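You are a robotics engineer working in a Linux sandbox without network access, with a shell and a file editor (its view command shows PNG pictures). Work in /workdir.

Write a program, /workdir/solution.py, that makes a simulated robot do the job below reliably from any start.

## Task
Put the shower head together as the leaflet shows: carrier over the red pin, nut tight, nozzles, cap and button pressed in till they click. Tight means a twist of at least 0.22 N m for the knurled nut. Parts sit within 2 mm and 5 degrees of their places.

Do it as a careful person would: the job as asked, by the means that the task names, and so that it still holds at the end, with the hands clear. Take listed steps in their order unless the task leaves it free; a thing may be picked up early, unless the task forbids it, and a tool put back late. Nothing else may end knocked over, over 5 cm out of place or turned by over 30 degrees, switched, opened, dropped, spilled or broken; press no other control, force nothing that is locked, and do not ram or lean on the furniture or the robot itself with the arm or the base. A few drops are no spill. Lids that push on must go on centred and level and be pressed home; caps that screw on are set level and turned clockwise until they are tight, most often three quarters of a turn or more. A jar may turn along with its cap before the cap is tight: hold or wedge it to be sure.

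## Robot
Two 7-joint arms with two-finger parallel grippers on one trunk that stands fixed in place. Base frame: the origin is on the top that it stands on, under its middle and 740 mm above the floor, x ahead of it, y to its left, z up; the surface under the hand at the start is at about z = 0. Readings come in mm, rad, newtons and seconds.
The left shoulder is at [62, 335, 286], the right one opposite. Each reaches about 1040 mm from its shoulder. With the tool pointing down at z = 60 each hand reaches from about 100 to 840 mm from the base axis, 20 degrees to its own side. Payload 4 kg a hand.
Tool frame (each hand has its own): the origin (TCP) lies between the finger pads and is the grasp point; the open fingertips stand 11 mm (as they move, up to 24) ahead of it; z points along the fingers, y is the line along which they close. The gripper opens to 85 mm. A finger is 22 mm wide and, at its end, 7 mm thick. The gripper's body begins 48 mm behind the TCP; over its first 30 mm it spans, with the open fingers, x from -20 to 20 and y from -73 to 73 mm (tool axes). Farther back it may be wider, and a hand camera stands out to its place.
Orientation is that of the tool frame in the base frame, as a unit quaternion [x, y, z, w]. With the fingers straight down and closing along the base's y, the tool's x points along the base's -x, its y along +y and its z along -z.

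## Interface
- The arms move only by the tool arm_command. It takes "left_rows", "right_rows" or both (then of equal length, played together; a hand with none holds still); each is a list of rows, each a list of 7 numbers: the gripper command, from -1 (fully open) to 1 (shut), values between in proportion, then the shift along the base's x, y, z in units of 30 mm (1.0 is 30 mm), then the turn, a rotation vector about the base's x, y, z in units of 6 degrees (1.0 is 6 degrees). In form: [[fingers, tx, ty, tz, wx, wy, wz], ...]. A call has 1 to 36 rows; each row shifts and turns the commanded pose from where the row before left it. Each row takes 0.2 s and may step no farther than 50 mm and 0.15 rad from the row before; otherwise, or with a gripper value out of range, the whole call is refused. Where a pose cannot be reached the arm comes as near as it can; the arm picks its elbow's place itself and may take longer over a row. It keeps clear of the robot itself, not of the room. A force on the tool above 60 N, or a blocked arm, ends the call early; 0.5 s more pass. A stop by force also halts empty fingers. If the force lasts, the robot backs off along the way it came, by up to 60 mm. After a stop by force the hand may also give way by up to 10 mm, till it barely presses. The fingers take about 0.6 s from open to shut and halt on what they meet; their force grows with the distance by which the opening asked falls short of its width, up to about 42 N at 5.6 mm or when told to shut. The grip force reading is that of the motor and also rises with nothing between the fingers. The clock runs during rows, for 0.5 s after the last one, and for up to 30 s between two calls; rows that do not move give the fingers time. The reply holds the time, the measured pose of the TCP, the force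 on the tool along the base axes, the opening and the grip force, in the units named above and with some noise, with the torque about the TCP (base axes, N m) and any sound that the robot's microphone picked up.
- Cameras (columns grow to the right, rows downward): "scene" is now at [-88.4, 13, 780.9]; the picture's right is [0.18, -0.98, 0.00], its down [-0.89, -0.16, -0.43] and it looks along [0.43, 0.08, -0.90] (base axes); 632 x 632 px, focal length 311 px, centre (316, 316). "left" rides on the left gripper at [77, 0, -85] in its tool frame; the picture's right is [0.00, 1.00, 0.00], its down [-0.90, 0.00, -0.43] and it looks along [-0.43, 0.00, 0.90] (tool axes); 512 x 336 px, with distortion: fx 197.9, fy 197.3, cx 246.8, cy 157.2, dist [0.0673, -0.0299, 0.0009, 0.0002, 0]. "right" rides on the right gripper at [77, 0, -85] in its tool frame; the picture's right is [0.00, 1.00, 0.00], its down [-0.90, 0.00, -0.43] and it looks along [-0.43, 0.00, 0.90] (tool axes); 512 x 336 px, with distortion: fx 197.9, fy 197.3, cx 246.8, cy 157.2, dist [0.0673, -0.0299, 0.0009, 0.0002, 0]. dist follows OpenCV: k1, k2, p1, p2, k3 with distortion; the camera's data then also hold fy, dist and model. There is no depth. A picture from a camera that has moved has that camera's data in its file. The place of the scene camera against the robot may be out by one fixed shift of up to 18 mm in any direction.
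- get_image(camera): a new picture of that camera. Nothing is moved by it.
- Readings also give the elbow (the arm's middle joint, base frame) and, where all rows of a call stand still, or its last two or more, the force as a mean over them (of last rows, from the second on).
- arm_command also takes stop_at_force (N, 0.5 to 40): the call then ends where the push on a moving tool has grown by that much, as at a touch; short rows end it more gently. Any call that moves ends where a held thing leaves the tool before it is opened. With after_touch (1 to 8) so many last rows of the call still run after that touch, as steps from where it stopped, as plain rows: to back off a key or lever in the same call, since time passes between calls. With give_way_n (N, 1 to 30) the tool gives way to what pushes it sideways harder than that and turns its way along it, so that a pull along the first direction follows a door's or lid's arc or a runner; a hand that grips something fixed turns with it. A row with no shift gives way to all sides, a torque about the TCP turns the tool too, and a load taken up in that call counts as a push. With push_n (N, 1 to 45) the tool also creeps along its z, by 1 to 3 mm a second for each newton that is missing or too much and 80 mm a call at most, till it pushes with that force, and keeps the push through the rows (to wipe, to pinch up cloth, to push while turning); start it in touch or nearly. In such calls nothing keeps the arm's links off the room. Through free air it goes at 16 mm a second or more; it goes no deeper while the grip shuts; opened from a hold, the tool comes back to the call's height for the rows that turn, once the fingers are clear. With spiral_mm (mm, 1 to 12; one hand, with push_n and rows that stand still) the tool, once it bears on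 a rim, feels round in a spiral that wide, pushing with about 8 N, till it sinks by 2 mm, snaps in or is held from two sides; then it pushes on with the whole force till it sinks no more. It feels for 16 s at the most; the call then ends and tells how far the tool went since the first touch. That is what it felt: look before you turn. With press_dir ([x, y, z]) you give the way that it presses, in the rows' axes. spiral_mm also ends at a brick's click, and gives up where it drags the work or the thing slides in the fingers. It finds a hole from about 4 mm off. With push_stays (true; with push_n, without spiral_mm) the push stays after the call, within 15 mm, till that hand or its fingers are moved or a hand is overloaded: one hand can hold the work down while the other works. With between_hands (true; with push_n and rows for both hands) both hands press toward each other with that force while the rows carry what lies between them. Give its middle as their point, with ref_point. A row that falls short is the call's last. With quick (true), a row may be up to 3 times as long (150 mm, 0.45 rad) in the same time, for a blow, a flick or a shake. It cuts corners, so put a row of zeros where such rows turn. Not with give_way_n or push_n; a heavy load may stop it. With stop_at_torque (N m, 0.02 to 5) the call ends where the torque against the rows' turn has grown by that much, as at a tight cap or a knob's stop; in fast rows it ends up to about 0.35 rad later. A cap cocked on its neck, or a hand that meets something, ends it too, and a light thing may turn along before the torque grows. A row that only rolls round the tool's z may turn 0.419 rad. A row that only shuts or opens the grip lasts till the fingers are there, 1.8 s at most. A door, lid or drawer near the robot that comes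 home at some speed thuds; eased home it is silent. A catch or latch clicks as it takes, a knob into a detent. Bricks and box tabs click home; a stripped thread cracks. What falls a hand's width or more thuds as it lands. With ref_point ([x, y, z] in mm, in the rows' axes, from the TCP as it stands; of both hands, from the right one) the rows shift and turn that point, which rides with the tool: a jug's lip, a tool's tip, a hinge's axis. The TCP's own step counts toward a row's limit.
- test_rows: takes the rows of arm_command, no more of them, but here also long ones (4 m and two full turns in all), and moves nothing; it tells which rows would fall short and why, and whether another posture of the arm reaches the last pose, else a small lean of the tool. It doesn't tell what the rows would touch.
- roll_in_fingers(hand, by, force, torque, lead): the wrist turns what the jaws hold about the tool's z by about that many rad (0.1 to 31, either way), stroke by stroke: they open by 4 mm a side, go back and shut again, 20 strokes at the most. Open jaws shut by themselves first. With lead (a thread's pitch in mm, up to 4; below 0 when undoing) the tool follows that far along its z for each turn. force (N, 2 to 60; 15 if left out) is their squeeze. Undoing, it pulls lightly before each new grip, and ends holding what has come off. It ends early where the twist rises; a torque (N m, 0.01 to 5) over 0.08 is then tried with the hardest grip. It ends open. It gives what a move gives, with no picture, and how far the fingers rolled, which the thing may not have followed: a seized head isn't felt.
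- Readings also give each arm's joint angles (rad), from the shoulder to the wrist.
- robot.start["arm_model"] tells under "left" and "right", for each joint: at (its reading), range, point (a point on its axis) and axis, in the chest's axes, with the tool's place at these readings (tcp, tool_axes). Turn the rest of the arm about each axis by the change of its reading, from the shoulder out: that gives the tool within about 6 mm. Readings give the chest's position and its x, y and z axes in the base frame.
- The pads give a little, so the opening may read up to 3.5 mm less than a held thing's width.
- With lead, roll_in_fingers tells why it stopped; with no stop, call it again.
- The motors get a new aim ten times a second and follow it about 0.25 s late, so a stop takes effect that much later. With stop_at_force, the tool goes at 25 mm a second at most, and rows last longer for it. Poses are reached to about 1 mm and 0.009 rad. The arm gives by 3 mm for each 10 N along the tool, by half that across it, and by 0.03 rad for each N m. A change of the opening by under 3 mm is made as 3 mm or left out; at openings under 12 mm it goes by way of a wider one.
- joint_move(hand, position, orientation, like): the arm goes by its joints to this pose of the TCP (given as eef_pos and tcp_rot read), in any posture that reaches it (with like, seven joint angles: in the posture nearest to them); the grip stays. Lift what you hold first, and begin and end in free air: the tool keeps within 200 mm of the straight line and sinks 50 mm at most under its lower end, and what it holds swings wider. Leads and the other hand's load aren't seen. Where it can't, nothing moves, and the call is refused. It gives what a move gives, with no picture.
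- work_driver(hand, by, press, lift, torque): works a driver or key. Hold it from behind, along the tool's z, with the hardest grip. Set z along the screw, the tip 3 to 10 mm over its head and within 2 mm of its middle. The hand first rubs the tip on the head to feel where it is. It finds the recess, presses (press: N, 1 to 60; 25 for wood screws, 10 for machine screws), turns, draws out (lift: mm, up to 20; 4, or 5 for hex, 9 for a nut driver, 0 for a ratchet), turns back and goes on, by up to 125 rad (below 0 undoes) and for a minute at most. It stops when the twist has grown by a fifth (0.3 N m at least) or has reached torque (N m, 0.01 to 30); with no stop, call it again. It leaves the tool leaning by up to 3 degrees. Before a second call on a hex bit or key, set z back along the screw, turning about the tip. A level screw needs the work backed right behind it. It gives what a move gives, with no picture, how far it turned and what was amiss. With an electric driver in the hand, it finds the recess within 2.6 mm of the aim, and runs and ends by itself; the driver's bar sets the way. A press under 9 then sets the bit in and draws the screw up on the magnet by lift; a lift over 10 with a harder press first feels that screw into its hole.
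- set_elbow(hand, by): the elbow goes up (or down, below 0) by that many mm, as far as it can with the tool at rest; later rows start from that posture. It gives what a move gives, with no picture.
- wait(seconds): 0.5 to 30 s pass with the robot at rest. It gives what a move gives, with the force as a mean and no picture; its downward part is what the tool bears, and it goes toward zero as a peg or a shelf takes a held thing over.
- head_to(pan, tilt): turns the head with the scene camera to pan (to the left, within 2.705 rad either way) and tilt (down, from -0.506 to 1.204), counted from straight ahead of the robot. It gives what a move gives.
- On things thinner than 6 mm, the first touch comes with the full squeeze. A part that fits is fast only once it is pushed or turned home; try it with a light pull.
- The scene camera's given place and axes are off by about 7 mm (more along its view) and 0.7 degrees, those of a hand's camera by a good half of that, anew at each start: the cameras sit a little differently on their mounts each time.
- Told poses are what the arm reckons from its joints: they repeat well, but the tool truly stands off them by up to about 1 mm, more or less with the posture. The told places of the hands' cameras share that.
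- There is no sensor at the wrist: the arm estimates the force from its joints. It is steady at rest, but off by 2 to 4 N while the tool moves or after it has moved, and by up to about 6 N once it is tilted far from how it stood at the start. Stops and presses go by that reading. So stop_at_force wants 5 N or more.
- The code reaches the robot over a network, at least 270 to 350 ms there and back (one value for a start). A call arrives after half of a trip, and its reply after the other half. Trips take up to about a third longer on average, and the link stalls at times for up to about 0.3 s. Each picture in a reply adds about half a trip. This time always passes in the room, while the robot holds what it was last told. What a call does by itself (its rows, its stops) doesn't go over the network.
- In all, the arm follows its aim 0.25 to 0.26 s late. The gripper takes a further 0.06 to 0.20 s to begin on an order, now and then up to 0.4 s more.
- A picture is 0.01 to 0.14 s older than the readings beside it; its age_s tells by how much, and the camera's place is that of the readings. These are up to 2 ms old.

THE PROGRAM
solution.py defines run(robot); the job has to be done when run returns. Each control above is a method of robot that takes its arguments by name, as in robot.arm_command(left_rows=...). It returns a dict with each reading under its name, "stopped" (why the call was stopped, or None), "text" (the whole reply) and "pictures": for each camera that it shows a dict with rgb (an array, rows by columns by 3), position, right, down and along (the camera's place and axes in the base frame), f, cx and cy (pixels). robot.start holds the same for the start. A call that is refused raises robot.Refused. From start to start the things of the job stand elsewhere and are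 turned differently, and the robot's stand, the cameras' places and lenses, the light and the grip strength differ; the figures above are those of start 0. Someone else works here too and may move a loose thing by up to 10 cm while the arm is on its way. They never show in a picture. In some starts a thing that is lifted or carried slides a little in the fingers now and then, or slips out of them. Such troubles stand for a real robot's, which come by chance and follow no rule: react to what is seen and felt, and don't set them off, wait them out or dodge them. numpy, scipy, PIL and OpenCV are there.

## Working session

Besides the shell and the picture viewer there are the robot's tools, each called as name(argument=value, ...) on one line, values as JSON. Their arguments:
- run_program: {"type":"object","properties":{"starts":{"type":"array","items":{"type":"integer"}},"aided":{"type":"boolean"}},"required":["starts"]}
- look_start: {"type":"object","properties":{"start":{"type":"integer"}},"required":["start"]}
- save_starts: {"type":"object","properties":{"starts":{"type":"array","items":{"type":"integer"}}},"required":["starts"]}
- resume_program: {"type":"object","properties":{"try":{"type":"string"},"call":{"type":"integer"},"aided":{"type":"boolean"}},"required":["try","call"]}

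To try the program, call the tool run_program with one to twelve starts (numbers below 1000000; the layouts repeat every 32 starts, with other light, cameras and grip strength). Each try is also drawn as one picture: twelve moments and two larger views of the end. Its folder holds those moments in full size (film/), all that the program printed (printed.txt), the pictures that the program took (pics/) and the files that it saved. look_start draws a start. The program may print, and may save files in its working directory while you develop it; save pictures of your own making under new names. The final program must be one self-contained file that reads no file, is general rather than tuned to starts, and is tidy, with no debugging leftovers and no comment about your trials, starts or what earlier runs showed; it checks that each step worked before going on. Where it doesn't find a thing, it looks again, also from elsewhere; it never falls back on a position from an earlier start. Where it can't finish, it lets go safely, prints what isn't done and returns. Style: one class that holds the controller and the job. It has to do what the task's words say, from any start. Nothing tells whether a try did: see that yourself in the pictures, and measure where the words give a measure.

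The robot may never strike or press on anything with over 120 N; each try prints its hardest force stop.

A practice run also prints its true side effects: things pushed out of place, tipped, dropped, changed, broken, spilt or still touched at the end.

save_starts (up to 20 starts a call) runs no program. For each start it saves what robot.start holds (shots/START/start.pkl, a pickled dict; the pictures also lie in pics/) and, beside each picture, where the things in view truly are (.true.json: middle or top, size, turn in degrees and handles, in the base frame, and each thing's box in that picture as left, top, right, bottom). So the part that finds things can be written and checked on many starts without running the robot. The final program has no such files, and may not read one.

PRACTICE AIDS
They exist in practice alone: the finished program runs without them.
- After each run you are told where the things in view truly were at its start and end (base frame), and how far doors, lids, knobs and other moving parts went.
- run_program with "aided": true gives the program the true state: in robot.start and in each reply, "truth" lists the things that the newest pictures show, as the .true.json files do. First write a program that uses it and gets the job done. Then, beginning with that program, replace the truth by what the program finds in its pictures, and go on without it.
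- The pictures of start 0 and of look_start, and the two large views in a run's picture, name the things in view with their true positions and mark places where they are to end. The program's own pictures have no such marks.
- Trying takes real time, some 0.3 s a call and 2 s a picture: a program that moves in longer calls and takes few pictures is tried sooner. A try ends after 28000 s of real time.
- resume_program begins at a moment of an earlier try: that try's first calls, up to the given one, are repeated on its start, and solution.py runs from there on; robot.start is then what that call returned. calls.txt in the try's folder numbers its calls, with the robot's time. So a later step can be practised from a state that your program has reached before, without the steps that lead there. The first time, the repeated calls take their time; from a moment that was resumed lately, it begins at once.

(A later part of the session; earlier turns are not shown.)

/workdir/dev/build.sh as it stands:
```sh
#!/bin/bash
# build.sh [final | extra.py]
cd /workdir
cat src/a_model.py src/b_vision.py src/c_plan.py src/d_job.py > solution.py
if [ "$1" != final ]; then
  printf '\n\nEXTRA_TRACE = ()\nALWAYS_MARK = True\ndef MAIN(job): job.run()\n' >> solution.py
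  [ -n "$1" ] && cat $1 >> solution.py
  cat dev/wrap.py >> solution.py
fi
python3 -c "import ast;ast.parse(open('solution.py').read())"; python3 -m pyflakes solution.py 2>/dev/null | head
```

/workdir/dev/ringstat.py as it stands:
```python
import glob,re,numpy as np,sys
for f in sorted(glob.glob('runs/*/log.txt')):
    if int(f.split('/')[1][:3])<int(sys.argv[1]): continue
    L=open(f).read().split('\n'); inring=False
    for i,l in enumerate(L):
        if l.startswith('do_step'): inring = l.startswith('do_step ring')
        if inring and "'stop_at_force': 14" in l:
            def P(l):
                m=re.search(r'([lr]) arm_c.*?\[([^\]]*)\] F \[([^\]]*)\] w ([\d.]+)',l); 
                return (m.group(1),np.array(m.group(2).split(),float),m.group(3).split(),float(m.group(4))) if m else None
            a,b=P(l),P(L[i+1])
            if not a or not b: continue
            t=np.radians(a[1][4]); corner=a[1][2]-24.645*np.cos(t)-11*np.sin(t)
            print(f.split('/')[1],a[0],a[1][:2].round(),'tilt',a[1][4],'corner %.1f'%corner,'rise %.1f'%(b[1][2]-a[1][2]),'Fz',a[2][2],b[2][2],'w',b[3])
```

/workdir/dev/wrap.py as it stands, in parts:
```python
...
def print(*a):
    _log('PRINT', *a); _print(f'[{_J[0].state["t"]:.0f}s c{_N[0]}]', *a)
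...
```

```bash
cd /workdir && python3 dev/ringstat.py 45; awk '/^pick ring/,/did not get/' runs/045_start18/log.txt | cut -c1-170 | head -48; echo; grep -n -B26 -A22 "not where it was" runs/045_start16/log.txt | cut -c1-190
```

```text
045_start16 l [ 158. -135.] tilt 0.3 corner -0.8 rise 0.1 Fz 1 2 w 6.5
045_start18 r [270. 200.] tilt 0.2 corner -0.9 rise 0.2 Fz -1 -1 w 6.4
045_start47 r [194.  63.] tilt 0.2 corner -0.4 rise 0.1 Fz 0 0 w 6.7
pick ring
park
  c32 100s l arm_c  [608.3   4.2 150.7 101.4   0.2] F [1 0 1] w 85.3    err [-0.1 -0.   0.7]
  c33 107s l joint  [499.9 329.7 600.3   0.1  39.8] F [0 0 0] w 85.3 q [ 0.  -0.1  0.   1.2  0.   1.3 -0. ]  
  c34 109s r arm_c  [ 499.9 -329.6  599.5    0.1   40.1] F [0 2 0] w 18.8   
  c35 113s r joint  [ 754.3 -127.3  135.1  -30.     8. ] F [0 0 0] w 18.8 q [ 0.3  1.1  0.   0.5  0.1  1.4 -0.9]  
  c36 look right #13
    seen ring(795,-74) known 14
    fit [-0.62  0.27  0.    0.    0.    0.  ] q0.99
  c37 116s r arm_c  [ 767.  -131.   134.4  -15.     7.9] F [-1  2  0] w 18.8    err [-0.1 -0.5 -0.6]
  c38 117s r arm_c  [ 777.2 -133.6   58.2  -15.1    8. ] F [-2  3  0] w 18.8    err [ 0.1 -0.4  0.3]
  c39 119s r arm_c {'stop_at_force': 14} [ 777.1 -133.4   35.7  -15.1    8. ] F [-2  2  3] w 18.8    err [-0.  -0.2 -0.2]
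  c40 120s r arm_c  [ 777.3 -133.4   36.4  -15.1    8.1] F [-3  2  4] w 6.1   
  c41 122s r arm_c  [ 777.3 -133.6   60.9  -15.1    8. ] F [0 2 0] w 5.5    err [ 0.2 -0.4 -0. ]
  c42 123s r arm_c  [ 766.6 -130.9  134.7  -15.     8. ] F [-2  1  1] w 5.5    err [-0.5 -0.4 -0.3]
put_down
  c43 look scene #14
  c44 128s r joint  [294.2 154.5 134.7   6.4   8. ] F [0 0 0] w 5.5 q [ 1.2  0.7  0.   1.5  0.1  0.9 -1.2]  
  c45 129s r arm_c  [306.4 155.5  50.5   6.3   7.9] F [-2  1 -1] w 5.5    err [ 0.3 -0.2 -0.4]
  c46 130s r arm_c  [306.4 155.6  33.9   6.3   7.9] F [-2  1 -1] w 5.5    err [ 0.3 -0.1 -0. ]
  c47 132s r arm_c {'stop_at_force': 10} [306.8 156.   27.2   6.2   8. ] F [0 0 2] w 5.5    err [0.7 0.3 1.6]
  c48 133s r arm_c  [306.2 156.   25.6   6.1   8.2] F [-1  1  1] w 18.8   
  c49 134s r arm_c  [305.6 155.4  50.6   6.1   8.2] F [-3  0  1] w 18.8    err [-0.5 -0.3 -0. ]
  c50 136s r arm_c  [293.9 154.7 135.4   6.2   8.3] F [0 1 0] w 18.8    err [-0.5  0.2  0.4]
pick ring
park
  c51 141s r joint  [ 500.  -330.3  600.6   -0.1   39.8] F [-2  0  2] w 18.8 q [ 0.  -0.1  0.   1.2 -0.   1.3  0. ]  
  c52 142s l arm_c  [499.9 329.7 600.2   0.1  39.8] F [0 0 0] w 18.8   
  c53 146s l joint  [270.5 297.1 135.  -23.7   0.3] F [ 1 -1  1] w 18.8 q [ 0.1  0.1 -0.1  2.5  0.   0.6  0.3]  
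  c54 look left #15
    seen ring(302,217) rain(239,99) known 14
    fit [-0.68  0.17  0.    0.    0.    0.  ] q0.89
  c55 149s l arm_c  [332.1 269.5 134.2 -30.    0.3] F [0 0 0] w 18.8    err [ 0.2 -0.8 -0.8]
  c56 150s l arm_c  [332.  270.   47.6 -30.    0.2] F [ 0 -1  0] w 18.8    err [ 0.1 -0.3 -0. ]
  c57 152s l arm_c {'stop_at_force': 14} [331.  270.3  24.3 -29.9   0.2] F [1 0 1] w 18.8    err [-0.9  0.   0.2]
  c58 154s l arm_c  [332.1 270.   24.5 -29.9   0.2] F [ 1 -1  1] w 0.0   
  c59 155s l arm_c  [332.1 270.   24.4 -29.9   0.2] F [0 0 0] w 18.8   
PRINT trouble the fingers did not get the ring
pick ring
park
  c62 162s l joint  [499.1 330.5 600.1   0.1  40. ] F [ 0  0 -1] w 18.8 q [ 0.1 -0.1  0.1  1.2  0.   1.3 -0. ]  
  c63 163s r arm_c  [ 500.2 -329.8  600.3   -0.1   39.8] F [-2  1  2] w 18.8   
  c64 167s r joint  [323.8 134.6 134.8  60.1   0.2] F [0 2 2] w 18.8 q [ 1.   0.7 -0.   1.4  0.   1.  -0. ]  
  c65 look right #16
    seen ring(341,176) cap(427,97) jet (465,6) known 14
    fit [0.01 0.06 0.   0.   0.   0.  ] q0.92
  c66 169s r joint  [363.7  92.9 135.5  60.    0.1] F [-2  3  2] w 18.8 q [ 0.9  0.7 -0.   1.5  0.   1.   0.1]  
  c67 look right #17

77-  c54 look left #17
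78-  c55 155s l joint  [318.9 160.2 134.7 -33.5   0.3] F [-1  1 -1] w 85.2 q [ 0.6  0.3 -0.   2.2  0.   0.7  0. ]  
79-  c56 look left #18
80-  c57 158s l joint  [211.5 123.2 135.1 -33.5   0.2] F [ 0  0 -2] w 85.2 q [ 0.9  0.2 -0.   2.3  0.   0.6 -0.4]  
81-  c58 look left #19
82-    lie #0 [0.91, 0.56] [287 182  15] tilt 2 true [0 1 0] tilt 0
83-  c59 162s l arm_c  [211.5 123.2 135.  -33.5   0.3] F [ 0  0 -2] w 18.9   
84-  c60 167s l joint  [349.6 198.5 135.  -75.1   2. ] F [-2 -1  1] w 18.9 q [ 0.4  0.3 -0.   2.1  0.   0.7  0.9]  
85-  c61 168s l arm_c  [349.4 198.4 135.2 -75.1   2. ] F [-2 -1  1] w 18.9    err [0.2 0.1 0.2]
86-  c62 170s l arm_c  [346.6 198.3  54.8 -75.1   2.1] F [0 0 0] w 18.9    err [-0.3  0.  -0.5]
87-  c63 172s l arm_c {'stop_at_force': 14} [346.7 198.4  33.9 -75.1   2.1] F [-1 -1  0] w 18.9    err [-0.2  0.1  0.6]
88-  c64 173s l arm_c  [346.6 198.5  33.6 -75.    2. ] F [ 0 -1  0] w 6.5   
89-  c65 175s l arm_c  [347.  198.5  58.4 -75.1   1.8] F [-2  0 -2] w 6.5    err [0.1 0.2 0.1]
90-  c66 176s l arm_c  [349.3 197.8 135.2 -75.1   1.8] F [-1  0 -2] w 6.5    err [ 0.1 -0.5  0.2]
91-put_down
92-  c67 look scene #20
93-  c68 181s l joint  [ 174.6 -172.6  135.   -84.2    0. ] F [1 1 0] w 6.5 q [ 1.3  0.7 -0.   1.5  0.   1.   0.1]  
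94-  c69 182s l arm_c  [ 174.9 -171.9   49.4  -84.2    0.2] F [ 0  0 -1] w 6.5    err [-0.1  0.5 -0.2]
95-  c70 184s l arm_c  [ 174.8 -172.1   32.1  -84.2    0.2] F [-1  0  0] w 6.5    err [-0.2  0.3 -0.5]
96-  c71 185s l arm_c {'stop_at_force': 10} [ 175.  -172.4   24.3  -84.2    0.2] F [-1  1  0] w 6.5    err [ 0. -0. -0.]
97-  c72 186s l arm_c  [ 175.  -172.5   24.4  -83.7    0. ] F [-1  0  0] w 20.1   
98-  c73 188s l arm_c  [ 174.9 -172.7   49.7  -83.7    0.1] F [-1  0 -1] w 20.1    err [-0.1 -0.3  0.4]
99-  c74 189s l arm_c  [ 175.2 -172.4  135.5  -83.7    0.2] F [1 0 0] w 20.1    err [ 0.2 -0.   0.5]
100-pick ring
101-inspect ring
102-look_at 
103:PRINT trouble the ring is not where it was seen
104-recover
105-do_step ring
106-pick ring
107-look_at 
108-  c75 191s l arm_c  [ 174.5 -172.4  134.8  -83.7    0. ] F [0 0 1] w 85.2   
109-  c76 194s l joint  [261.6 199.1 304.6 -33.1   0.3] F [0 0 1] w 85.2 q [ 0.6 -0.1 -0.   2.   0.   1.3  0. ]  
110-  c77 look left #21
111-    seen carr(83,185) spra(311,393) cap(49,-97) known 13
112-park
113-  c78 198s l joint  [500.1 330.3 600.    0.   40. ] F [ 1 -2 -1] w 85.2 q [ 0.  -0.1  0.   1.2 -0.   1.3  0. ]  
114-  c79 look scene #22
115-    seen carr(78,188) spra(312,396) cap(46,-95) butt(216,-219) rain(217,-174) jet (248,-321) cap(288,-171) cap(296,-129) jet (340,-146) rain(383,-219) nut(416,-272) rain(425,-72) jet (45
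116-look_at 
117-  c80 203s l joint  [ 329.6 -223.5  304.7  -63.9    0.1] F [-1  2  0] w 85.2 q [ 1.1  0.8 -0.   0.6  0.   1.7 -0. ]  
118-  c81 look left #23
119-    seen butt(221,-216) rain(223,-172) jet (254,-317) cap(293,-169) cap(298,-124) jet (345,-143) rain(387,-215) nut(423,-268) rain(427,-69) jet (457,-112) known 13
120-look_at 
121-  c82 208s l joint  [ 125.2 -124.9  288.1  -81.7   20.2] F [-1 -1  1] w 85.2 q [ 1.4  0.2  0.   1.8  0.   0.8 -0. ]  
122-  c83 look left #24
123-    seen carr(86,185) cap(59,-93) butt(223,-217) rain(224,-172) jet (255,-317) cap(293,-169) cap(301,-126) jet (345,-143) rain(388,-216) nut(423,-267) rain(428,-70) jet (458,-112) known 
124-look_at 
125-  c84 212s l joint  [325.2  22.8 304.6 -49.4   0.2] F [-1 -1 -1] w 85.2 q [ 0.9  0.2  0.   1.6 -0.   1.3  0. ]  
```

```bash
cd /workdir && cat > dev/hstat.py <<'EOF'
import glob,re,numpy as np,collections
D=collections.defaultdict(list)
for f in sorted(glob.glob('runs/*/log.txt')):
    n=int(f.split('/')[1][:3])
    if n<31 : continue
    name=None; first=True
    for l in open(f):
        if l.startswith('insert'): name=l[7:].strip(); first=True
        if 'height_over' in l and first:
            D[name].append((float(l.split()[-1]),f.split('/')[1])); first=False
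for k,v in D.items():
    a=np.array([x[0] for x in v]); v.sort()
    print(k,len(a),np.percentile(a,[0,10,50,90]).round(1),v[-5:])
EOF
python3 dev/hstat.py
```

```text
filter 35 [-0.6 -0.3  0.  10. ] [(9.9, '036_start43'), (10.0, '036_start43'), (10.2, '036_start43'), (10.2, '036_start43'), (10.3, '036_start43')]
limiter 30 [-0.4 -0.3 -0.1  0. ] [(0.0, '041_start39'), (-0.0, '041_start74'), (0.0, '041_start77'), (0.1, '036_start39'), (0.1, '036_start47')]
carrier 29 [-0.4 -0.2  0.   0.3] [(0.2, '041_start140'), (0.25, '041_start77'), (0.3, '031_start13'), (0.5, '036_start33'), (0.53, '041_start39')]
rain nozzle 89 [0.4 1.  1.2 1.6] [(4.2, '036_start39'), (5.1, '041_start106'), (5.5, '041_start77'), (6.1, '036_start39'), (8.5, '036_start39')]
jet nozzle 85 [0.6 1.  1.3 5.8] [(5.9, '041_start106'), (6.0, '036_start47'), (6.1, '031_start13'), (6.2, '036_start39'), (7.1, '041_start106')]
spray face 29 [-0.4 -0.3  0.   0.2] [(0.2, '036_start39'), (0.2, '036_start47'), (0.2, '041_start167'), (0.2, '041_start39'), (0.3, '032_start14')]
cap 29 [1.  1.1 1.4 1.6] [(1.5, '041_start106'), (1.6, '032_start14'), (1.6, '041_start43'), (1.8, '041_start136'), (2.0, '032_start5')]
button 29 [1.  1.3 1.4 1.8] [(1.8, '032_start5'), (1.8, '041_start167'), (1.9, '036_start33'), (1.9, '041_start136'), (2.4, '033_start5')]
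```

```bash
cd /workdir && dev/build.sh
```

```text
(no output)
```

run_program(starts=[18,48,49,114,51,52,53,193,195,196,201,207])

```text
start 18: the program ran to its end; ended at 718 s after 346 calls; force stops 0; side effects: none; picture: runs/046_start18/film.png
truly, at the start (base frame, mm): water filter middle [503.0, 188.0, 10.0], turned 124.0 degrees; flow limiter middle [467.0, -64.0, 7.0], turned 79.0 degrees; sealing ring middle [795.0, -74.0, 15.0], turned 172.0 degrees; nozzle carrier middle [783.0, 138.0, 11.0], turned 75.0 degrees; spray face middle [974.0, 177.0, 14.0], turned 59.0 degrees; rain nozzle middle [241.0, 99.0, 9.0], turned -168.0 degrees; jet nozzle middle [318.0, -90.0, 9.0], turned -88.0 degrees; rain nozzle middle [359.0, -225.0, 9.0], turned 23.0 degrees; jet nozzle middle [488.0, -115.0, 9.0], turned 156.0 degrees; rain nozzle middle [659.0, -142.0, 9.0], turned 91.0 degrees; jet nozzle middle [465.0, 8.0, 9.0], turned -119.0 degrees; knurled nut middle [163.0, -53.0, 6.0], turned -73.0 degrees; trim cap middle [427.0, 99.0, 7.0], turned 8.0 degrees; mode button middle [394.0, -136.0, 8.0], turned 23.0 degrees; leaflet middle [703.0, -311.0, 133.0], turned 167.0 degrees
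truly, at the end (base frame, mm): spray face middle [600.0, 35.0, 54.0], turned 59.0 degrees; rain nozzle middle [620.0, 69.0, 58.0], turned 132.0 degrees; jet nozzle middle [580.0, 0.0, 58.0], turned -149.0 degrees; rain nozzle middle [560.0, 35.0, 58.0], turned 127.0 degrees; jet nozzle middle [580.0, 69.0, 58.0], turned 95.0 degrees; rain nozzle middle [620.0, 0.0, 58.0], turned 119.0 degrees; knurled nut middle [600.0, 35.0, 74.0], turned -24.0 degrees; trim cap middle [600.0, 35.0, 81.0], turned 24.0 degrees; mode button middle [600.0, -83.0, 41.0], turned 23.0 degrees
[714s c345] The shower head is put together.
sim 718s calls 346 pics 49 cpu 27s

start 48: the program ran to its end; ended at 717 s after 334 calls; force stops 0; side effects: none; picture: runs/046_start48/film.png
truly, at the start (base frame, mm): water filter middle [299.0, -126.0, 10.0], turned -20.0 degrees; flow limiter middle [293.0, -169.0, 7.0], turned 146.0 degrees; sealing ring middle [287.0, 183.0, 15.0], turned -70.0 degrees; nozzle carrier middle [82.0, 185.0, 11.0], turned -179.0 degrees; spray face middle [311.0, 393.0, 14.0], turned -134.0 degrees; rain nozzle middle [387.0, -215.0, 9.0], turned 34.0 degrees; jet nozzle middle [457.0, -111.0, 9.0], turned 161.0 degrees; rain nozzle middle [427.0, -69.0, 9.0], turned 35.0 degrees; jet nozzle middle [345.0, -143.0, 9.0], turned 134.0 degrees; rain nozzle middle [223.0, -172.0, 9.0], turned -48.0 degrees; jet nozzle middle [256.0, -317.0, 9.0], turned -22.0 degrees; knurled nut middle [424.0, -267.0, 6.0], turned -7.0 degrees; trim cap middle [52.0, -95.0, 7.0], turned -122.0 degrees; mode button middle [223.0, -216.0, 8.0], turned -87.0 degrees; leaflet middle [623.0, -52.0, 133.0], turned -82.0 degrees; ring rest middle [287.0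, 183.0, 6.0], turned -70.0 degrees
truly, at the end (base frame, mm): spray face middle [265.0, 0.0, 54.0], turned -90.0 degrees; rain nozzle middle [266.0, -40.0, 58.0], turned 94.0 degrees; jet nozzle middle [300.0, -20.0, 58.0], turned 99.0 degrees; rain nozzle middle [231.0, 20.0, 58.0], turned -40.0 degrees; jet nozzle middle [266.0, 40.0, 58.0], turned 134.0 degrees; rain nozzle middle [300.0, 20.0, 58.0], turned -31.0 degrees; jet nozzle middle [231.0, -20.0, 58.0], turned -83.0 degrees; knurled nut middle [265.0, 0.0, 74.0], turned -3.0 degrees; trim cap middle [265.0, 0.0, 81.0], turned -143.0 degrees; mode button middle [383.0, 0.0, 40.0], turned -70.0 degrees
[374s c189] jet nozzle: the jet nozzle cannot be reached
[714s c333] The shower head is put together.
sim 717s calls 334 pics 49 cpu 36s

start 49: the program ran to its end; ended at 740 s after 359 calls; force stops 0; side effects: none; picture: runs/046_start49/film.png
truly, at the start (base frame, mm): water filter middle [444.0, -45.0, 10.0], turned 79.0 degrees; flow limiter middle [302.0, -20.0, 7.0], turned 81.0 degrees; sealing ring middle [769.0, -96.0, 15.0], turned -178.0 degrees; nozzle carrier middle [791.0, 127.0, 11.0], turned 133.0 degrees; spray face middle [944.0, -116.0, 14.0], turned 26.0 degrees; rain nozzle middle [446.0, 219.0, 9.0], turned -142.0 degrees; jet nozzle middle [373.0, -45.0, 9.0], turned -68.0 degrees; rain nozzle middle [245.0, -56.0, 9.0], turned 13.0 degrees; jet nozzle middle [600.0, 199.0, 9.0], turned -40.0 degrees; rain nozzle middle [450.0, 56.0, 9.0], turned 150.0 degrees; jet nozzle middle [450.0, 116.0, 9.0], turned 5.0 degrees; knurled nut middle [254.0, 48.0, 6.0], turned -113.0 degrees; trim cap middle [503.0, -144.0, 7.0], turned -47.0 degrees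; mode button middle [344.0, 99.0, 8.0], turned -155.0 degrees; leaflet middle [553.0, -299.0, 133.0], turned -177.0 degrees
truly, at the end (base frame, mm): sealing ring middle [600.0, 35.0, 43.0], turned 139.0 degrees; nozzle carrier middle [601.0, 35.0, 57.0], turned -179.0 degrees; spray face middle [601.0, 35.0, 54.0], turned 60.0 degrees; rain nozzle middle [561.0, 35.0, 58.0], turned 159.0 degrees; rain nozzle middle [620.0, 70.0, 58.0], turned -45.0 degrees; jet nozzle middle [580.0, 70.0, 58.0], turned 81.0 degrees; rain nozzle middle [621.0, 1.0, 58.0], turned 151.0 degrees; jet nozzle middle [581.0, 0.0, 58.0], turned -55.0 degrees; knurled nut middle [600.0, 35.0, 74.0], turned -146.0 degrees; trim cap middle [600.0, 35.0, 81.0], turned -30.0 degrees; mode button middle [600.0, -83.0, 40.0], turned -158.0 degrees
[112s c37] filter: the filter has moved
[736s c358] The shower head is put together.
sim 740s calls 359 pics 52 cpu 27s

start 114: the program ran to its end; ended at 771 s after 360 calls; force stops 0; side effects: none; picture: runs/046_start114/film.png
truly, at the start (base frame, mm): water filter middle [503.0, 188.0, 10.0], turned 124.0 degrees; flow limiter middle [467.0, -64.0, 7.0], turned 79.0 degrees; sealing ring middle [795.0, -74.0, 15.0], turned 172.0 degrees; nozzle carrier middle [783.0, 138.0, 11.0], turned 75.0 degrees; spray face middle [974.0, 177.0, 14.0], turned 59.0 degrees; rain nozzle middle [241.0, 99.0, 9.0], turned -168.0 degrees; jet nozzle middle [318.0, -90.0, 9.0], turned -88.0 degrees; rain nozzle middle [359.0, -225.0, 9.0], turned 23.0 degrees; jet nozzle middle [488.0, -115.0, 9.0], turned 156.0 degrees; rain nozzle middle [659.0, -142.0, 9.0], turned 91.0 degrees; jet nozzle middle [465.0, 8.0, 9.0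], turned -119.0 degrees; knurled nut middle [163.0, -53.0, 6.0], turned -73.0 degrees; trim cap middle [427.0, 99.0, 7.0], turned 8.0 degrees; mode button middle [394.0, -136.0, 8.0], turned 23.0 degrees; leaflet middle [703.0, -311.0, 133.0], turned 167.0 degrees
truly, at the end (base frame, mm): spray face middle [599.0, 35.0, 54.0], turned 60.0 degrees; rain nozzle middle [560.0, 36.0, 58.0], turned -48.0 degrees; jet nozzle middle [579.0, 1.0, 58.0], turned -147.0 degrees; rain nozzle middle [620.0, 70.0, 58.0], turned -53.0 degrees; jet nozzle middle [580.0, 71.0, 58.0], turned 97.0 degrees; rain nozzle middle [619.0, 1.0, 58.0], turned 105.0 degrees; jet nozzle middle [640.0, 36.0, 58.0], turned -119.0 degrees; knurled nut middle [600.0, 35.0, 74.0], turned -22.0 degrees; trim cap middle [600.0, 35.0, 81.0], turned 8.0 degrees; mode button middle [600.0, -83.0, 40.0], turned 8.0 degrees
[147s c57] limiter: the fingers did not get the limiter
[767s c359] The shower head is put together.
sim 771s calls 360 pics 51 cpu 28s

start 51: the program ran to its end; ended at 799 s after 373 calls; force stops 0; side effects: none; picture: runs/046_start51/film.png
truly, at the start (base frame, mm): water filter middle [388.0, -93.0, 10.0], turned 86.0 degrees; flow limiter middle [230.0, -169.0, 7.0], turned -176.0 degrees; sealing ring middle [462.0, 220.0, 15.0], turned -67.0 degrees; nozzle carrier middle [211.0, 228.0, 11.0], turned -30.0 degrees; spray face middle [511.0, 405.0, 14.0], turned -171.0 degrees; rain nozzle middle [489.0, -66.0, 9.0], turned -153.0 degrees; jet nozzle middle [313.0, -59.0, 9.0], turned 4.0 degrees; rain nozzle middle [203.0, -87.0, 9.0], turned 80.0 degrees; jet nozzle middle [453.0, -14.0, 9.0], turned 0.0 degrees; rain nozzle middle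 [322.0, -265.0, 9.0], turned -27.0 degrees; jet nozzle middle [144.0, -39.0, 9.0], turned -135.0 degrees; knurled nut middle [507.0, -161.0, 6.0], turned 136.0 degrees; trim cap middle [370.0, -213.0, 7.0], turned -126.0 degrees; mode button middle [406.0, -30.0, 8.0], turned -41.0 degrees; ring rest middle [462.0, 220.0, 6.0], turned -67.0 degrees; leaflet middle [687.0, 21.0, 133.0], turned -96.0 degrees
truly, at the end (base frame, mm): spray face middle [314.0, 50.0, 54.0], turned 150.0 degrees; rain nozzle middle [280.0, 70.0, 58.0], turned 146.0 degrees; jet nozzle middle [280.0, 30.0, 58.0], turned 35.0 degrees; rain nozzle middle [349.0, 70.0, 58.0], turned -176.0 degrees; jet nozzle middle [315.0, 90.0, 58.0], turned -76.0 degrees; rain nozzle middle [315.0, 10.0, 58.0], turned -87.0 degrees; jet nozzle middle [349.0, 30.0, 58.0], turned -150.0 degrees; knurled nut middle [315.0, 50.0, 74.0], turned 22.0 degrees; trim cap middle [315.0, 50.0, 81.0], turned -81.0 degrees; mode button middle [433.0, 50.0, 40.0], turned -41.0 degrees
[796s c372] The shower head is put together.
sim 799s calls 373 pics 70 cpu 56s

start 52: the program ran to its end; ended at 708 s after 340 calls; force stops 0; side effects: none; picture: runs/046_start52/film.png
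truly, at the start (base frame, mm): water filter middle [410.0, 28.0, 10.0], turned -48.0 degrees; flow limiter middle [407.0, -17.0, 7.0], turned 26.0 degrees; sealing ring middle [803.0, -56.0, 15.0], turned -149.0 degrees; nozzle carrier middle [633.0, 239.0, 11.0], turned 165.0 degrees; spray face middle [821.0, 167.0, 14.0], turned -90.0 degrees; rain nozzle middle [209.0, 72.0, 9.0], turned -75.0 degrees; jet nozzle middle [482.0, -24.0, 9.0], turned 48.0 degrees; rain nozzle middle [389.0, 105.0, 9.0], turned 84.0 degrees; jet nozzle middle [466.0, 158.0, 9.0], turned -18.0 degrees; rain nozzle middle [330.0, 277.0, 9.0], turned 62.0 degrees; jet nozzle middle [433.0, 249.0, 9.0], turned -31.0 degrees; knurled nut middle [407.0, -132.0, 6.0], turned 131.0 degrees; trim cap middle [285.0, -46.0, 7.0], turned 24.0 degrees; mode button middle [458.0, 61.0, 8.0], turned 113.0 degrees
truly, at the end (base frame, mm): spray face middle [599.0, 36.0, 54.0], turned -60.0 degrees; rain nozzle middle [619.0, 70.0, 58.0], turned -134.0 degrees; jet nozzle middle [640.0, 36.0, 58.0], turned -11.0 degrees; rain nozzle middle [620.0, 1.0, 58.0], turned 84.0 degrees; jet nozzle middle [579.0, 70.0, 58.0], turned 103.0 degrees; rain nozzle middle [560.0, 36.0, 58.0], turned 3.0 degrees; jet nozzle middle [580.0, 1.0, 58.0], turned -91.0 degrees; knurled nut middle [600.0, 35.0, 74.0], turned 69.0 degrees; trim cap middle [600.0, 35.0, 81.0], turned 39.0 degrees; mode button middle [600.0, -83.0, 40.0], turned 113.0 degrees
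[208s c95] carrier: the fingers did not get the carrier
[704s c339] The shower head is put together.
sim 708s calls 340 pics 49 cpu 26s

start 53: the program ran to its end; ended at 740 s after 350 calls; force stops 0; side effects: none; picture: runs/046_start53/film.png
truly, at the start (base frame, mm): water filter middle [310.0, -48.0, 10.0], turned 30.0 degrees; flow limiter middle [440.0, 187.0, 7.0], turned 24.0 degrees; sealing ring middle [771.0, -74.0, 15.0], turned -176.0 degrees; nozzle carrier middle [752.0, 134.0, 11.0], turned 49.0 degrees; spray face middle [997.0, 44.0, 14.0], turned 164.0 degrees; rain nozzle middle [399.0, 17.0, 9.0], turned -96.0 degrees; jet nozzle middle [392.0, -149.0, 9.0], turned -61.0 degrees; rain nozzle middle [567.0, 228.0, 9.0], turned -135.0 degrees; jet nozzle middle [497.0, 158.0, 9.0], turned 167.0 degrees; rain nozzle middle [671.0, -89.0, 9.0], turned 63.0 degrees; jet nozzle middle [338.0, -202.0, 9.0], turned 23.0 degrees; knurled nut middle [276.0, 87.0, 6.0], turned -69.0 degrees; trim cap middle [419.0, 128.0, 7.0], turned 2.0 degrees; mode button middle [403.0, -43.0, 8.0], turned -112.0 degrees; leaflet middle [688.0, -284.0, 133.0], turned 179.0 degrees
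truly, at the end (base frame, mm): spray face middle [599.0, 35.0, 54.0], turned 180.0 degrees; rain nozzle middle [620.0, 70.0, 58.0], turned -156.0 degrees; jet nozzle middle [580.0, 70.0, 58.0], turned 59.0 degrees; rain nozzle middle [560.0, 35.0, 58.0], turned 150.0 degrees; jet nozzle middle [640.0, 35.0, 58.0], turned 167.0 degrees; rain nozzle middle [620.0, 0.0, 58.0], turned 78.0 degrees; jet nozzle middle [580.0, 0.0, 58.0], turned -37.0 degrees; knurled nut middle [600.0, 35.0, 74.0], turned -147.0 degrees; trim cap middle [600.0, 35.0, 81.0], turned 17.0 degrees; mode button middle [600.0, -83.0, 41.0], turned -112.0 degrees
[736s c349] The shower head is put together.
sim 740s calls 350 pics 50 cpu 27s

start 193: the program ran to its end; ended at 715 s after 348 calls; force stops 0; side effects: none; picture: runs/046_start193/film.png
truly, at the start (base frame, mm): water filter middle [673.0, -169.0, 10.0], turned 170.0 degrees; flow limiter middle [659.0, 194.0, 7.0], turned -99.0 degrees; sealing ring middle [782.0, -100.0, 15.0], turned -175.0 degrees; nozzle carrier middle [767.0, 160.0, 11.0], turned -108.0 degrees; spray face middle [966.0, -90.0, 14.0], turned 75.0 degrees; rain nozzle middle [346.0, -55.0, 9.0], turned -72.0 degrees; jet nozzle middle [421.0, 50.0, 9.0], turned -123.0 degrees; rain nozzle middle [462.0, 52.0, 9.0], turned 6.0 degrees; jet nozzle middle [165.0, -71.0, 9.0], turned -136.0 degrees; rain nozzle middle [558.0, 153.0, 9.0], turned -33.0 degrees; jet nozzle middle [438.0, -134.0, 9.0], turned -135.0 degrees; knurled nut middle [470.0, -14.0, 6.0], turned -12.0 degrees; trim cap middle [492.0, -94.0, 7.0], turned -131.0 degrees; mode button middle [653.0, -129.0, 8.0], turned -93.0 degrees; leaflet middle [583.0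, -323.0, 133.0], turned 176.0 degrees
truly, at the end (base frame, mm): spray face middle [600.0, 35.0, 54.0], turned 60.0 degrees; rain nozzle middle [621.0, 70.0, 58.0], turned -133.0 degrees; rain nozzle middle [620.0, 0.0, 58.0], turned 65.0 degrees; jet nozzle middle [580.0, 1.0, 58.0], turned -76.0 degrees; rain nozzle middle [560.0, 35.0, 58.0], turned -62.0 degrees; jet nozzle middle [581.0, 70.0, 58.0], turned -15.0 degrees; knurled nut middle [600.0, 35.0, 74.0], turned 4.0 degrees; trim cap middle [600.0, 35.0, 81.0], turned -117.0 degrees; mode button middle [600.0, -83.0, 40.0], turned -63.0 degrees
[711s c347] The shower head is put together.
sim 715s calls 348 pics 49 cpu 26s

start 195: the program ran to its end; ended at 694 s after 342 calls; force stops 0; side effects: none; picture: runs/046_start195/film.png
truly, at the start (base frame, mm): water filter middle [328.0, -161.0, 10.0], turned 84.0 degrees; flow limiter middle [447.0, -321.0, 7.0], turned 1.0 degrees; sealing ring middle [465.0, 202.0, 15.0], turned -83.0 degrees; nozzle carrier middle [251.0, 252.0, 11.0], turned -154.0 degrees; spray face middle [523.0, 397.0, 14.0], turned 132.0 degrees; rain nozzle middle [155.0, -167.0, 9.0], turned 141.0 degrees; jet nozzle middle [213.0, -53.0, 9.0], turned -132.0 degrees; rain nozzle middle [397.0, -70.0, 9.0], turned 84.0 degrees; jet nozzle middle [197.0, 95.0, 9.0], turned -158.0 degrees; rain nozzle middle [421.0, -208.0, 9.0], turned -43.0 degrees; jet nozzle middle [179.0, 0.0, 9.0], turned 76.0 degrees; knurled nut middle [344.0, -72.0, 6.0], turned -176.0 degrees; trim cap middle [464.0, -89.0, 7.0], turned -100.0 degrees; mode button middle [299.0, -383.0, 8.0], turned -41.0 degrees; ring rest middle [465.0, 202.0, 6.0], turned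 -83.0 degrees; leaflet middle [681.0, -40.0, 133.0], turned -97.0 degrees
truly, at the end (base frame, mm): spray face middle [315.0, 50.0, 54.0], turned 30.0 degrees; rain nozzle middle [315.0, 10.0, 58.0], turned -145.0 degrees; jet nozzle middle [350.0, 30.0, 58.0], turned -147.0 degrees; rain nozzle middle [350.0, 70.0, 58.0], turned -157.0 degrees; jet nozzle middle [281.0, 31.0, 58.0], turned 142.0 degrees; rain nozzle middle [281.0, 71.0, 58.0], turned -104.0 degrees; jet nozzle middle [316.0, 90.0, 58.0], turned 149.0 degrees; knurled nut middle [315.0, 50.0, 74.0], turned -145.0 degrees; trim cap middle [315.0, 50.0, 81.0], turned -100.0 degrees; mode button middle [433.0, 50.0, 40.0], turned 6.0 degrees
[206s c96] carrier: the fingers did not get the carrier
[690s c341] The shower head is put together.
sim 694s calls 342 pics 50 cpu 28s

start 196: the program ran to its end; ended at 936 s after 431 calls; force stops 0; side effects: none; picture: runs/046_start196/film.png
truly, at the start (base frame, mm): water filter middle [522.0, -91.0, 10.0], turned 58.0 degrees; flow limiter middle [119.0, -193.0, 7.0], turned 103.0 degrees; sealing ring middle [442.0, 219.0, 15.0], turned -101.0 degrees; nozzle carrier middle [209.0, 179.0, 11.0], turned 49.0 degrees; spray face middle [304.0, 415.0, 14.0], turned -168.0 degrees; rain nozzle middle [279.0, -200.0, 9.0], turned -48.0 degrees; jet nozzle middle [143.0, -139.0, 9.0], turned -164.0 degrees; rain nozzle middle [234.0, -302.0, 9.0], turned -2.0 degrees; jet nozzle middle [194.0, -90.0, 9.0], turned -96.0 degrees; rain nozzle middle [254.0, -115.0, 9.0], turned -84.0 degrees; jet nozzle middle [322.0, -265.0, 9.0], turned -161.0 degrees; knurled nut middle [285.0, -335.0, 6.0], turned 11.0 degrees; trim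 cap middle [442.0, 57.0, 7.0], turned 51.0 degrees; mode button middle [512.0, -140.0, 8.0], turned -170.0 degrees; ring rest middle [442.0, 219.0, 6.0], turned -101.0 degrees; leaflet middle [660.0, -30.0, 133.0], turned -92.0 degrees
truly, at the end (base frame, mm): spray face middle [315.0, 1.0, 54.0], turned 150.0 degrees; rain nozzle middle [281.0, 21.0, 58.0], turned -109.0 degrees; jet nozzle middle [350.0, -20.0, 58.0], turned 137.0 degrees; rain nozzle middle [315.0, -40.0, 58.0], turned 118.0 degrees; jet nozzle middle [315.0, 40.0, 58.0], turned -97.0 degrees; rain nozzle middle [350.0, 20.0, 58.0], turned -40.0 degrees; jet nozzle middle [280.0, -19.0, 58.0], turned 138.0 degrees; knurled nut middle [315.0, 0.0, 74.0], turned 17.0 degrees; trim cap middle [315.0, 0.0, 81.0], turned 96.0 degrees; mode button middle [433.0, 0.0, 40.0], turned -35.0 degrees
[126s c41] filter: it slipped out of the fingers
[933s c430] The shower head is put together.
sim 936s calls 431 pics 73 cpu 57s

start 201: the program ran to its end; ended at 737 s after 352 calls; force stops 0; side effects: none; picture: runs/046_start201/film.png
truly, at the start (base frame, mm): water filter middle [222.0, -73.0, 10.0], turned -173.0 degrees; flow limiter middle [427.0, -167.0, 7.0], turned 159.0 degrees; sealing ring middle [451.0, 234.0, 15.0], turned -100.0 degrees; nozzle carrier middle [252.0, 415.0, 11.0], turned -177.0 degrees; spray face middle [477.0, 414.0, 14.0], turned 165.0 degrees; rain nozzle middle [172.0, -345.0, 9.0], turned 89.0 degrees; jet nozzle middle [256.0, 225.0, 9.0], turned -163.0 degrees; rain nozzle middle [260.0, -198.0, 9.0], turned -143.0 degrees; jet nozzle middle [510.0, -2.0, 9.0], turned -105.0 degrees; rain nozzle middle [147.0, 165.0, 9.0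], turned -140.0 degrees; jet nozzle middle [353.0, -180.0, 9.0], turned 152.0 degrees; knurled nut middle [169.0, -97.0, 6.0], turned 32.0 degrees; trim cap middle [337.0, -351.0, 7.0], turned -110.0 degrees; mode button middle [133.0, -193.0, 8.0], turned -86.0 degrees; ring rest middle [451.0, 234.0, 6.0], turned -100.0 degrees; leaflet middle [679.0, 27.0, 133.0], turned -82.0 degrees
truly, at the end (base frame, mm): spray face middle [315.0, 50.0, 54.0], turned 150.0 degrees; rain nozzle middle [314.0, 10.0, 58.0], turned 96.0 degrees; jet nozzle middle [280.0, 30.0, 58.0], turned -118.0 degrees; rain nozzle middle [280.0, 70.0, 58.0], turned 171.0 degrees; jet nozzle middle [315.0, 89.0, 58.0], turned -32.0 degrees; rain nozzle middle [350.0, 69.0, 58.0], turned -96.0 degrees; jet nozzle middle [349.0, 29.0, 58.0], turned 93.0 degrees; knurled nut middle [315.0, 50.0, 74.0], turned -24.0 degrees; trim cap middle [315.0, 50.0, 81.0], turned -50.0 degrees; mode button middle [433.0, 50.0, 40.0], turned -56.0 degrees
[734s c351] The shower head is put together.
sim 737s calls 352 pics 50 cpu 27s

start 207: the program ran to its end; ended at 824 s after 390 calls; force stops 0; side effects: none; picture: runs/046_start207/film.png
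truly, at the start (base frame, mm): water filter middle [489.0, 172.0, 10.0], turned 165.0 degrees; flow limiter middle [392.0, 159.0, 7.0], turned -108.0 degrees; sealing ring middle [824.0, 7.0, 15.0], turned 177.0 degrees; nozzle carrier middle [757.0, 206.0, 11.0], turned -48.0 degrees; spray face middle [1022.0, 114.0, 14.0], turned 61.0 degrees; rain nozzle middle [586.0, 152.0, 9.0], turned -154.0 degrees; jet nozzle middle [202.0, -13.0, 9.0], turned 164.0 degrees; rain nozzle middle [314.0, 136.0, 9.0], turned -173.0 degrees; jet nozzle middle [276.0, -20.0, 9.0], turned -156.0 degrees; rain nozzle middle [667.0, -182.0, 9.0], turned 177.0 degrees; jet nozzle middle [297.0, 183.0, 9.0], turned 21.0 degrees; knurled nut middle [395.0, -55.0, 6.0], turned 4.0 degrees; trim cap middle [468.0, -5.0, 7.0], turned -2.0 degrees; mode button middle [446.0, 103.0, 8.0], turned -133.0 degrees; leaflet middle [551.0, -340.0, 133.0], turned 174.0 degrees
truly, at the end (base frame, mm): spray face middle [600.0, 34.0, 54.0], turned 60.0 degrees; rain nozzle middle [620.0, 0.0, 58.0], turned -64.0 degrees; jet nozzle middle [580.0, 0.0, 58.0], turned 113.0 degrees; rain nozzle middle [560.0, 34.0, 58.0], turned -54.0 degrees; jet nozzle middle [640.0, 34.0, 58.0], turned -155.0 degrees; rain nozzle middle [620.0, 69.0, 58.0], turned 135.0 degrees; jet nozzle middle [580.0, 69.0, 58.0], turned -38.0 degrees; knurled nut middle [600.0, 35.0, 74.0], turned -56.0 degrees; trim cap middle [600.0, 35.0, 81.0], turned -2.0 degrees; mode button middle [600.0, -83.0, 40.0], turned -134.0 degrees
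[473s c240] jet nozzle: the jet nozzle has moved
[820s c389] The shower head is put together.
sim 824s calls 390 pics 62 cpu 36s
```

```bash
cd /workdir && for s in 52 195 114; do echo == $s; grep -E "seen|PRINT|stop_at_force': 14|w 0.0" runs/046_start$s/log.txt | grep -B3 -A1 "did not get" | cut -c1-170; done; echo == 48; grep -B12 -A10 "cannot be reached" runs/046_start48/log.txt | cut -c1-190; ls runs/046_start193/film; python3 - <<'EOF'
import pickle,cv2,numpy as np,glob
ims=[]
for s in (18,49,193):
    im=cv2.imread(f'/workdir/runs/046_start{s}/film.png'); ims.append(im[600:,640:])
cv2.imwrite('/workdir/dev/ends46.png',np.hstack([cv2.resize(i,None,fx=.75,fy=.75) for i in ims]))
EOF
```

```text
== 52
    seen carr(631,240) known 11
  c93 205s l arm_c {'stop_at_force': 14} [632.8 239.2  35.2 -14.9   0.3] F [-1 -1  1] w 32.1    err [ 0.1 -0.3 -0.4]
  c94 206s l arm_c  [632.8 239.3  35.3 -14.9   0.3] F [-1 -1  1] w 0.0   
PRINT carrier: the fingers did not get the carrier
    seen carr(711,284) known 11
== 195
    seen carr(250,251) known 11
  c94 203s r arm_c {'stop_at_force': 14} [250.6 251.5  35.5  40.9   0.1] F [0 0 2] w 32.0    err [ 0.2  0.  -0.1]
  c95 205s r arm_c  [250.5 251.4  35.   40.9   0.1] F [0 0 2] w 0.0   
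PRINT carrier: the fingers did not get the carrier
    seen carr(245,335) jet (196,93) known 11
== 114
    seen jet (316,-90) jet (464,10) limi(467,-63) jet (487,-114) known 13
  c55 144s l arm_c {'stop_at_force': 14} [466.1 -61.9  31.9 -90.    0. ] F [0 0 2] w 28.4    err [-0.4 -0.1 -0.3]
  c56 146s l arm_c  [466.1 -61.8  32.  -90.    0. ] F [0 0 2] w 0.0   
PRINT limiter: the fingers did not get the limiter
    seen jet (316,-89) rain(358,-225) butt(393,-136) limi(450,-114) jet (464,11) known 13
== 48
  c181 362s l arm_c  [264.6  40.5  96.3   0.2   0. ] F [3 0 0] w 18.0    err [-0.2  0.3 -0.1]
  c182 363s l arm_c  [264.7  40.1  90.3   0.2   0. ] F [2 0 0] w 18.0    err [-0.1 -0.1 -0.1]
  c183 365s l arm_c {'stop_at_force': 11} [265.   40.2  82.8   0.2   0. ] F [3 0 5] w 18.0    err [ 0.2 -0.   1.7]
    height_over 1.20
  c184 367s l arm_c {'push_n': 25} [265.2  40.2  79.1   0.2   0.2] F [ 1  5 21] w 18.0   ['heard: snap']
  c185 368s l arm_c  [265.1  40.3  79.    0.2   0.1] F [ 1  5 22] w 18.0    err [-0.1  0.1 -0.6]
  c186 370s l arm_c  [264.9  40.6  79.    0.2   0. ] F [3 1 1] w 24.9   
  c187 372s l arm_c  [265.1  40.4  96.3   0.2   0.2] F [1 0 0] w 24.9    err [-0.1  0.2 -8.3]
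  c188 373s l arm_c  [264.6  40.2 104.7   0.2   0.2] F [ 2 -1  0] w 24.9    err [-0.6  0.   0.1]
  c189 374s l arm_c  [264.3  40.4 135.4   0.2   0.2] F [ 1  0 -1] w 24.9    err [-0.8  0.1  0.4]
do_step jet nozzle
pick jet nozzle
PRINT jet nozzle: the jet nozzle cannot be reached
recover
pick jet nozzle
  c190 385s l arm_c  [264.4  40.3 135.2   0.2   0. ] F [ 1  0 -1] w 30.9   
  c191 389s l joint  [ 194.5 -318.2  134.2   -0.2    0.1] F [3 0 0] w 30.9 q [ 1.4  1.   0.   0.8 -0.   1.4 -1.4]  
  c192 look left #34
    seen butt(222,-216) jet (255,-317) known 5
    fit [ 0.35 -0.12  0.    0.    0.    0.  ] q0.91
  c193 392s l arm_c  [ 254.8 -316.9  134.6    0.1    0.1] F [1 1 0] w 30.9    err [-0.3 -0.1 -0.4]
  c194 393s l arm_c  [ 255.2 -316.8   54.7    0.1    0.2] F [3 1 0] w 30.9    err [0.1 0.  0.1]
  c195 look left #35
00_0s.png
01_33s.png
02_54s.png
03_97s.png
04_131s.png
05_165s.png
06_211s.png
07_255s.png
08_320s.png
09_438s.png
10_529s.png
11_715s.png
```

View /workdir/dev/ends46.png

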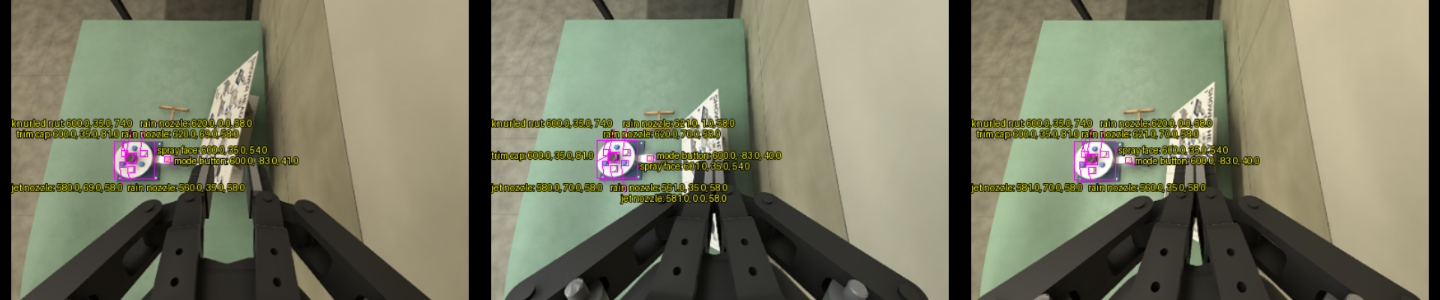

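```bash
cd /workdir && grep -n "seen" runs/046_start48/log.txt | cut -c1-260 | head -20; grep -c "heard: snap" runs/046_*/log.txt | tr '\n' ' '; grep -h -o "heard: [a-z, ]*" runs/046_*/log.txt | sort | uniq -c; grep -h "roll_" runs/046_*/log.txt | sed 's/.*STOP/STOP/' | cut -c1-160
```

```text
39:    seen ring(285,186) carr(77,188) spra(313,400) cap(43,-96) butt(217,-220) rain(217,-175) jet (248,-322) limi(287,-172) filt(296,-130) jet (341,-147) rain(383,-219) nut(417,-272) rain(424,-72) jet (455,-115) known 14
40:    seen spra(516,-110) carr(84,184) butt(222,-217) rain(222,-174) limi(293,-168) filt(299,-128) jet (345,-144) rain(387,-216) nut(423,-266) rain(427,-70) known 14
41:    seen ring(287,181) carr(83,183) cap(50,-97) known 14
47:    seen butt(222,-217) rain(221,-173) limi(293,-169) filt(299,-126) jet (345,-143) rain(427,-69) known 14
75:    seen butt(221,-217) rain(221,-173) jet (255,-318) limi(293,-169) known 13
100:    seen carr(85,186) ring(287,182) known 12
104:    seen ring(288,183) known 12
138:    seen carr(82,186) known 11
181:    seen cap(50,-95) butt(222,-217) rain(223,-172) jet (345,-143) rain(427,-69) known 10
209:    seen jet (344,-144) rain(427,-69) known 9
237:    seen butt(222,-217) jet (255,-318) jet (344,-142) rain(387,-214) jet (458,-111) known 8
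265:    seen jet (255,-318) jet (344,-143) known 7
296:    seen butt(222,-216) jet (255,-317) known 5
324:    seen spra(313,400) cap(43,-96) butt(216,-220) nut(417,-271) jet (455,-115) known 5
328:    seen jet (457,-111) known 5
356:    seen spra(312,395) known 4
398:    seen butt(222,-216) nut(423,-268) known 3
426:    seen cap(52,-96) known 2
451:    seen cap(476,359) known 2
479:    seen butt(222,-216) known 1
runs/046_start114/log.txt:8 runs/046_start18/log.txt:8 runs/046_start193/log.txt:8 runs/046_start195/log.txt:8 runs/046_start196/log.txt:8 runs/046_start201/log.txt:8 runs/046_start207/log.txt:8 runs/046_start48/log.txt:8 runs/046_start49/log.txt:8 runs/046_start51/log.txt:8 runs/046_start52/log.txt:8 runs/046_start53/log.txt:8      96 heard: snap
  c313 659s l roll_ {'by': 30, 'force': 30, 'lead': 1.25, 'torque': 0.35} [599.3  35.4  95.7 150.5   0.8] F [0 1 0] w 52.0 q [ 0.2  1.  -0.7  1.1  0.6  1.2  2.8
STOP the twist at the wrist rose to the torque asked for ['fingers rolled: 3.142', 'strokes: 4', 'stopped: the twist at the wrist rose to the torque asked for']
  c301 614s l roll_ {'by': 30, 'force': 30, 'lead': 1.25, 'torque': 0.35} [600.1  35.2  95.3 150.    0.6] F [0 0 1] w 51.9 q [ 0.2  1.  -0.7  1.1  0.7  1.2  2.8
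STOP the twist at the wrist rose to the torque asked for ['fingers rolled: 3.159', 'strokes: 4', 'stopped: the twist at the wrist rose to the torque asked for']
  c301 607s r roll_ {'by': 30, 'force': 30, 'lead': 1.25, 'torque': 0.35} [ 599.6   35.2   95.1 -140.3    0.7] F [-2  2  0] w 53.3 q [ 0.8  1.   0.5  0.9 -0.5  
STOP the twist at the wrist rose to the torque asked for ['fingers rolled: 3.368', 'strokes: 4', 'stopped: the twist at the wrist rose to the torque asked for']
  c276 560s l roll_ {'by': 30, 'force': 30, 'lead': 1.25, 'torque': 0.35} [314.8  50.4  95.4  94.5   0.7] F [-1  0  0] w 53.6 q [ 0.1  0.8 -1.2  2.   1.   1.   
STOP the twist at the wrist rose to the torque asked for ['fingers rolled: 2.496', 'strokes: 3', 'stopped: the twist at the wrist rose to the torque asked for']
  c383 828s l roll_ {'by': 30, 'force': 30, 'lead': 1.25, 'torque': 0.35} [315.   -0.   95.6  94.8   0.4] F [ 1 -1  0] w 52.8 q [ 0.2  0.9 -1.1  1.9  0.9  1.   
STOP the twist at the wrist rose to the torque asked for ['fingers rolled: 2.496', 'strokes: 3', 'stopped: the twist at the wrist rose to the torque asked for']
  c302 624s l roll_ {'by': 30, 'force': 30, 'lead': 1.25, 'torque': 0.35} [315.2  50.9  94.8  95.3   0.3] F [1 0 0] w 54.0 q [ 0.1  0.8 -1.2  2.   1.   1.   2.9
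STOP the twist at the wrist rose to the torque asked for ['fingers rolled: 2.496', 'strokes: 3', 'stopped: the twist at the wrist rose to the torque asked for']
  c342 710s l roll_ {'by': 30, 'force': 30, 'lead': 1.25, 'torque': 0.35} [599.6  34.3  95.  149.5   0.5] F [-1 -2  3] w 53.2 q [ 0.2  1.  -0.7  1.1  0.7  1.2  
STOP the twist at the wrist rose to the torque asked for ['fingers rolled: 3.142', 'strokes: 4', 'stopped: the twist at the wrist rose to the torque asked for']
  c267 582s l roll_ {'by': 30, 'force': 30, 'lead': 1.25, 'torque': 0.35} [264.9   0.3  95.2  79.7   0.2] F [1 1 1] w 53.7 q [ 0.3  0.9 -1.2  2.   1.   1.   2.9
STOP the twist at the wrist rose to the torque asked for ['fingers rolled: 2.496', 'strokes: 3', 'stopped: the twist at the wrist rose to the torque asked for']
  c310 616s r roll_ {'by': 30, 'force': 30, 'lead': 1.25, 'torque': 0.35} [ 600.3   35.8   95.8 -140.5    0.8] F [ 0  1 -1] w 53.2 q [ 0.8  1.   0.5  0.9 -0.5  
STOP the twist at the wrist rose to the torque asked for ['fingers rolled: 3.473', 'strokes: 4', 'stopped: the twist at the wrist rose to the torque asked for']
  c268 562s r roll_ {'by': 30, 'force': 30, 'lead': 1.25, 'torque': 0.35} [ 316.8   49.1   97.5 -149.8    1.2] F [ 1 -1  2] w 54.0 q [ 1.5  0.7  0.8  1.8 -0.6  
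STOP the twist at the wrist rose to the torque asked for ['fingers rolled: 2.827', 'strokes: 3', 'stopped: the twist at the wrist rose to the torque asked for']
  c292 595s l roll_ {'by': 30, 'force': 30, 'lead': 1.25, 'torque': 0.35} [599.7  35.   94.6 149.8   0.5] F [-1 -1  0] w 53.6 q [ 0.2  1.  -0.7  1.1  0.7  1.2  
STOP the twist at the wrist rose to the torque asked for ['fingers rolled: 3.159', 'strokes: 4', 'stopped: the twist at the wrist rose to the torque asked for']
  c305 632s l roll_ {'by': 30, 'force': 30, 'lead': 1.25, 'torque': 0.35} [600.5  34.9  95.7 150.1   0.6] F [-1  1  1] w 53.3 q [ 0.2  1.  -0.7  1.1  0.7  1.2  
STOP the twist at the wrist rose to the torque asked for ['fingers rolled: 3.142', 'strokes: 4', 'stopped: the twist at the wrist rose to the torque asked for']
```

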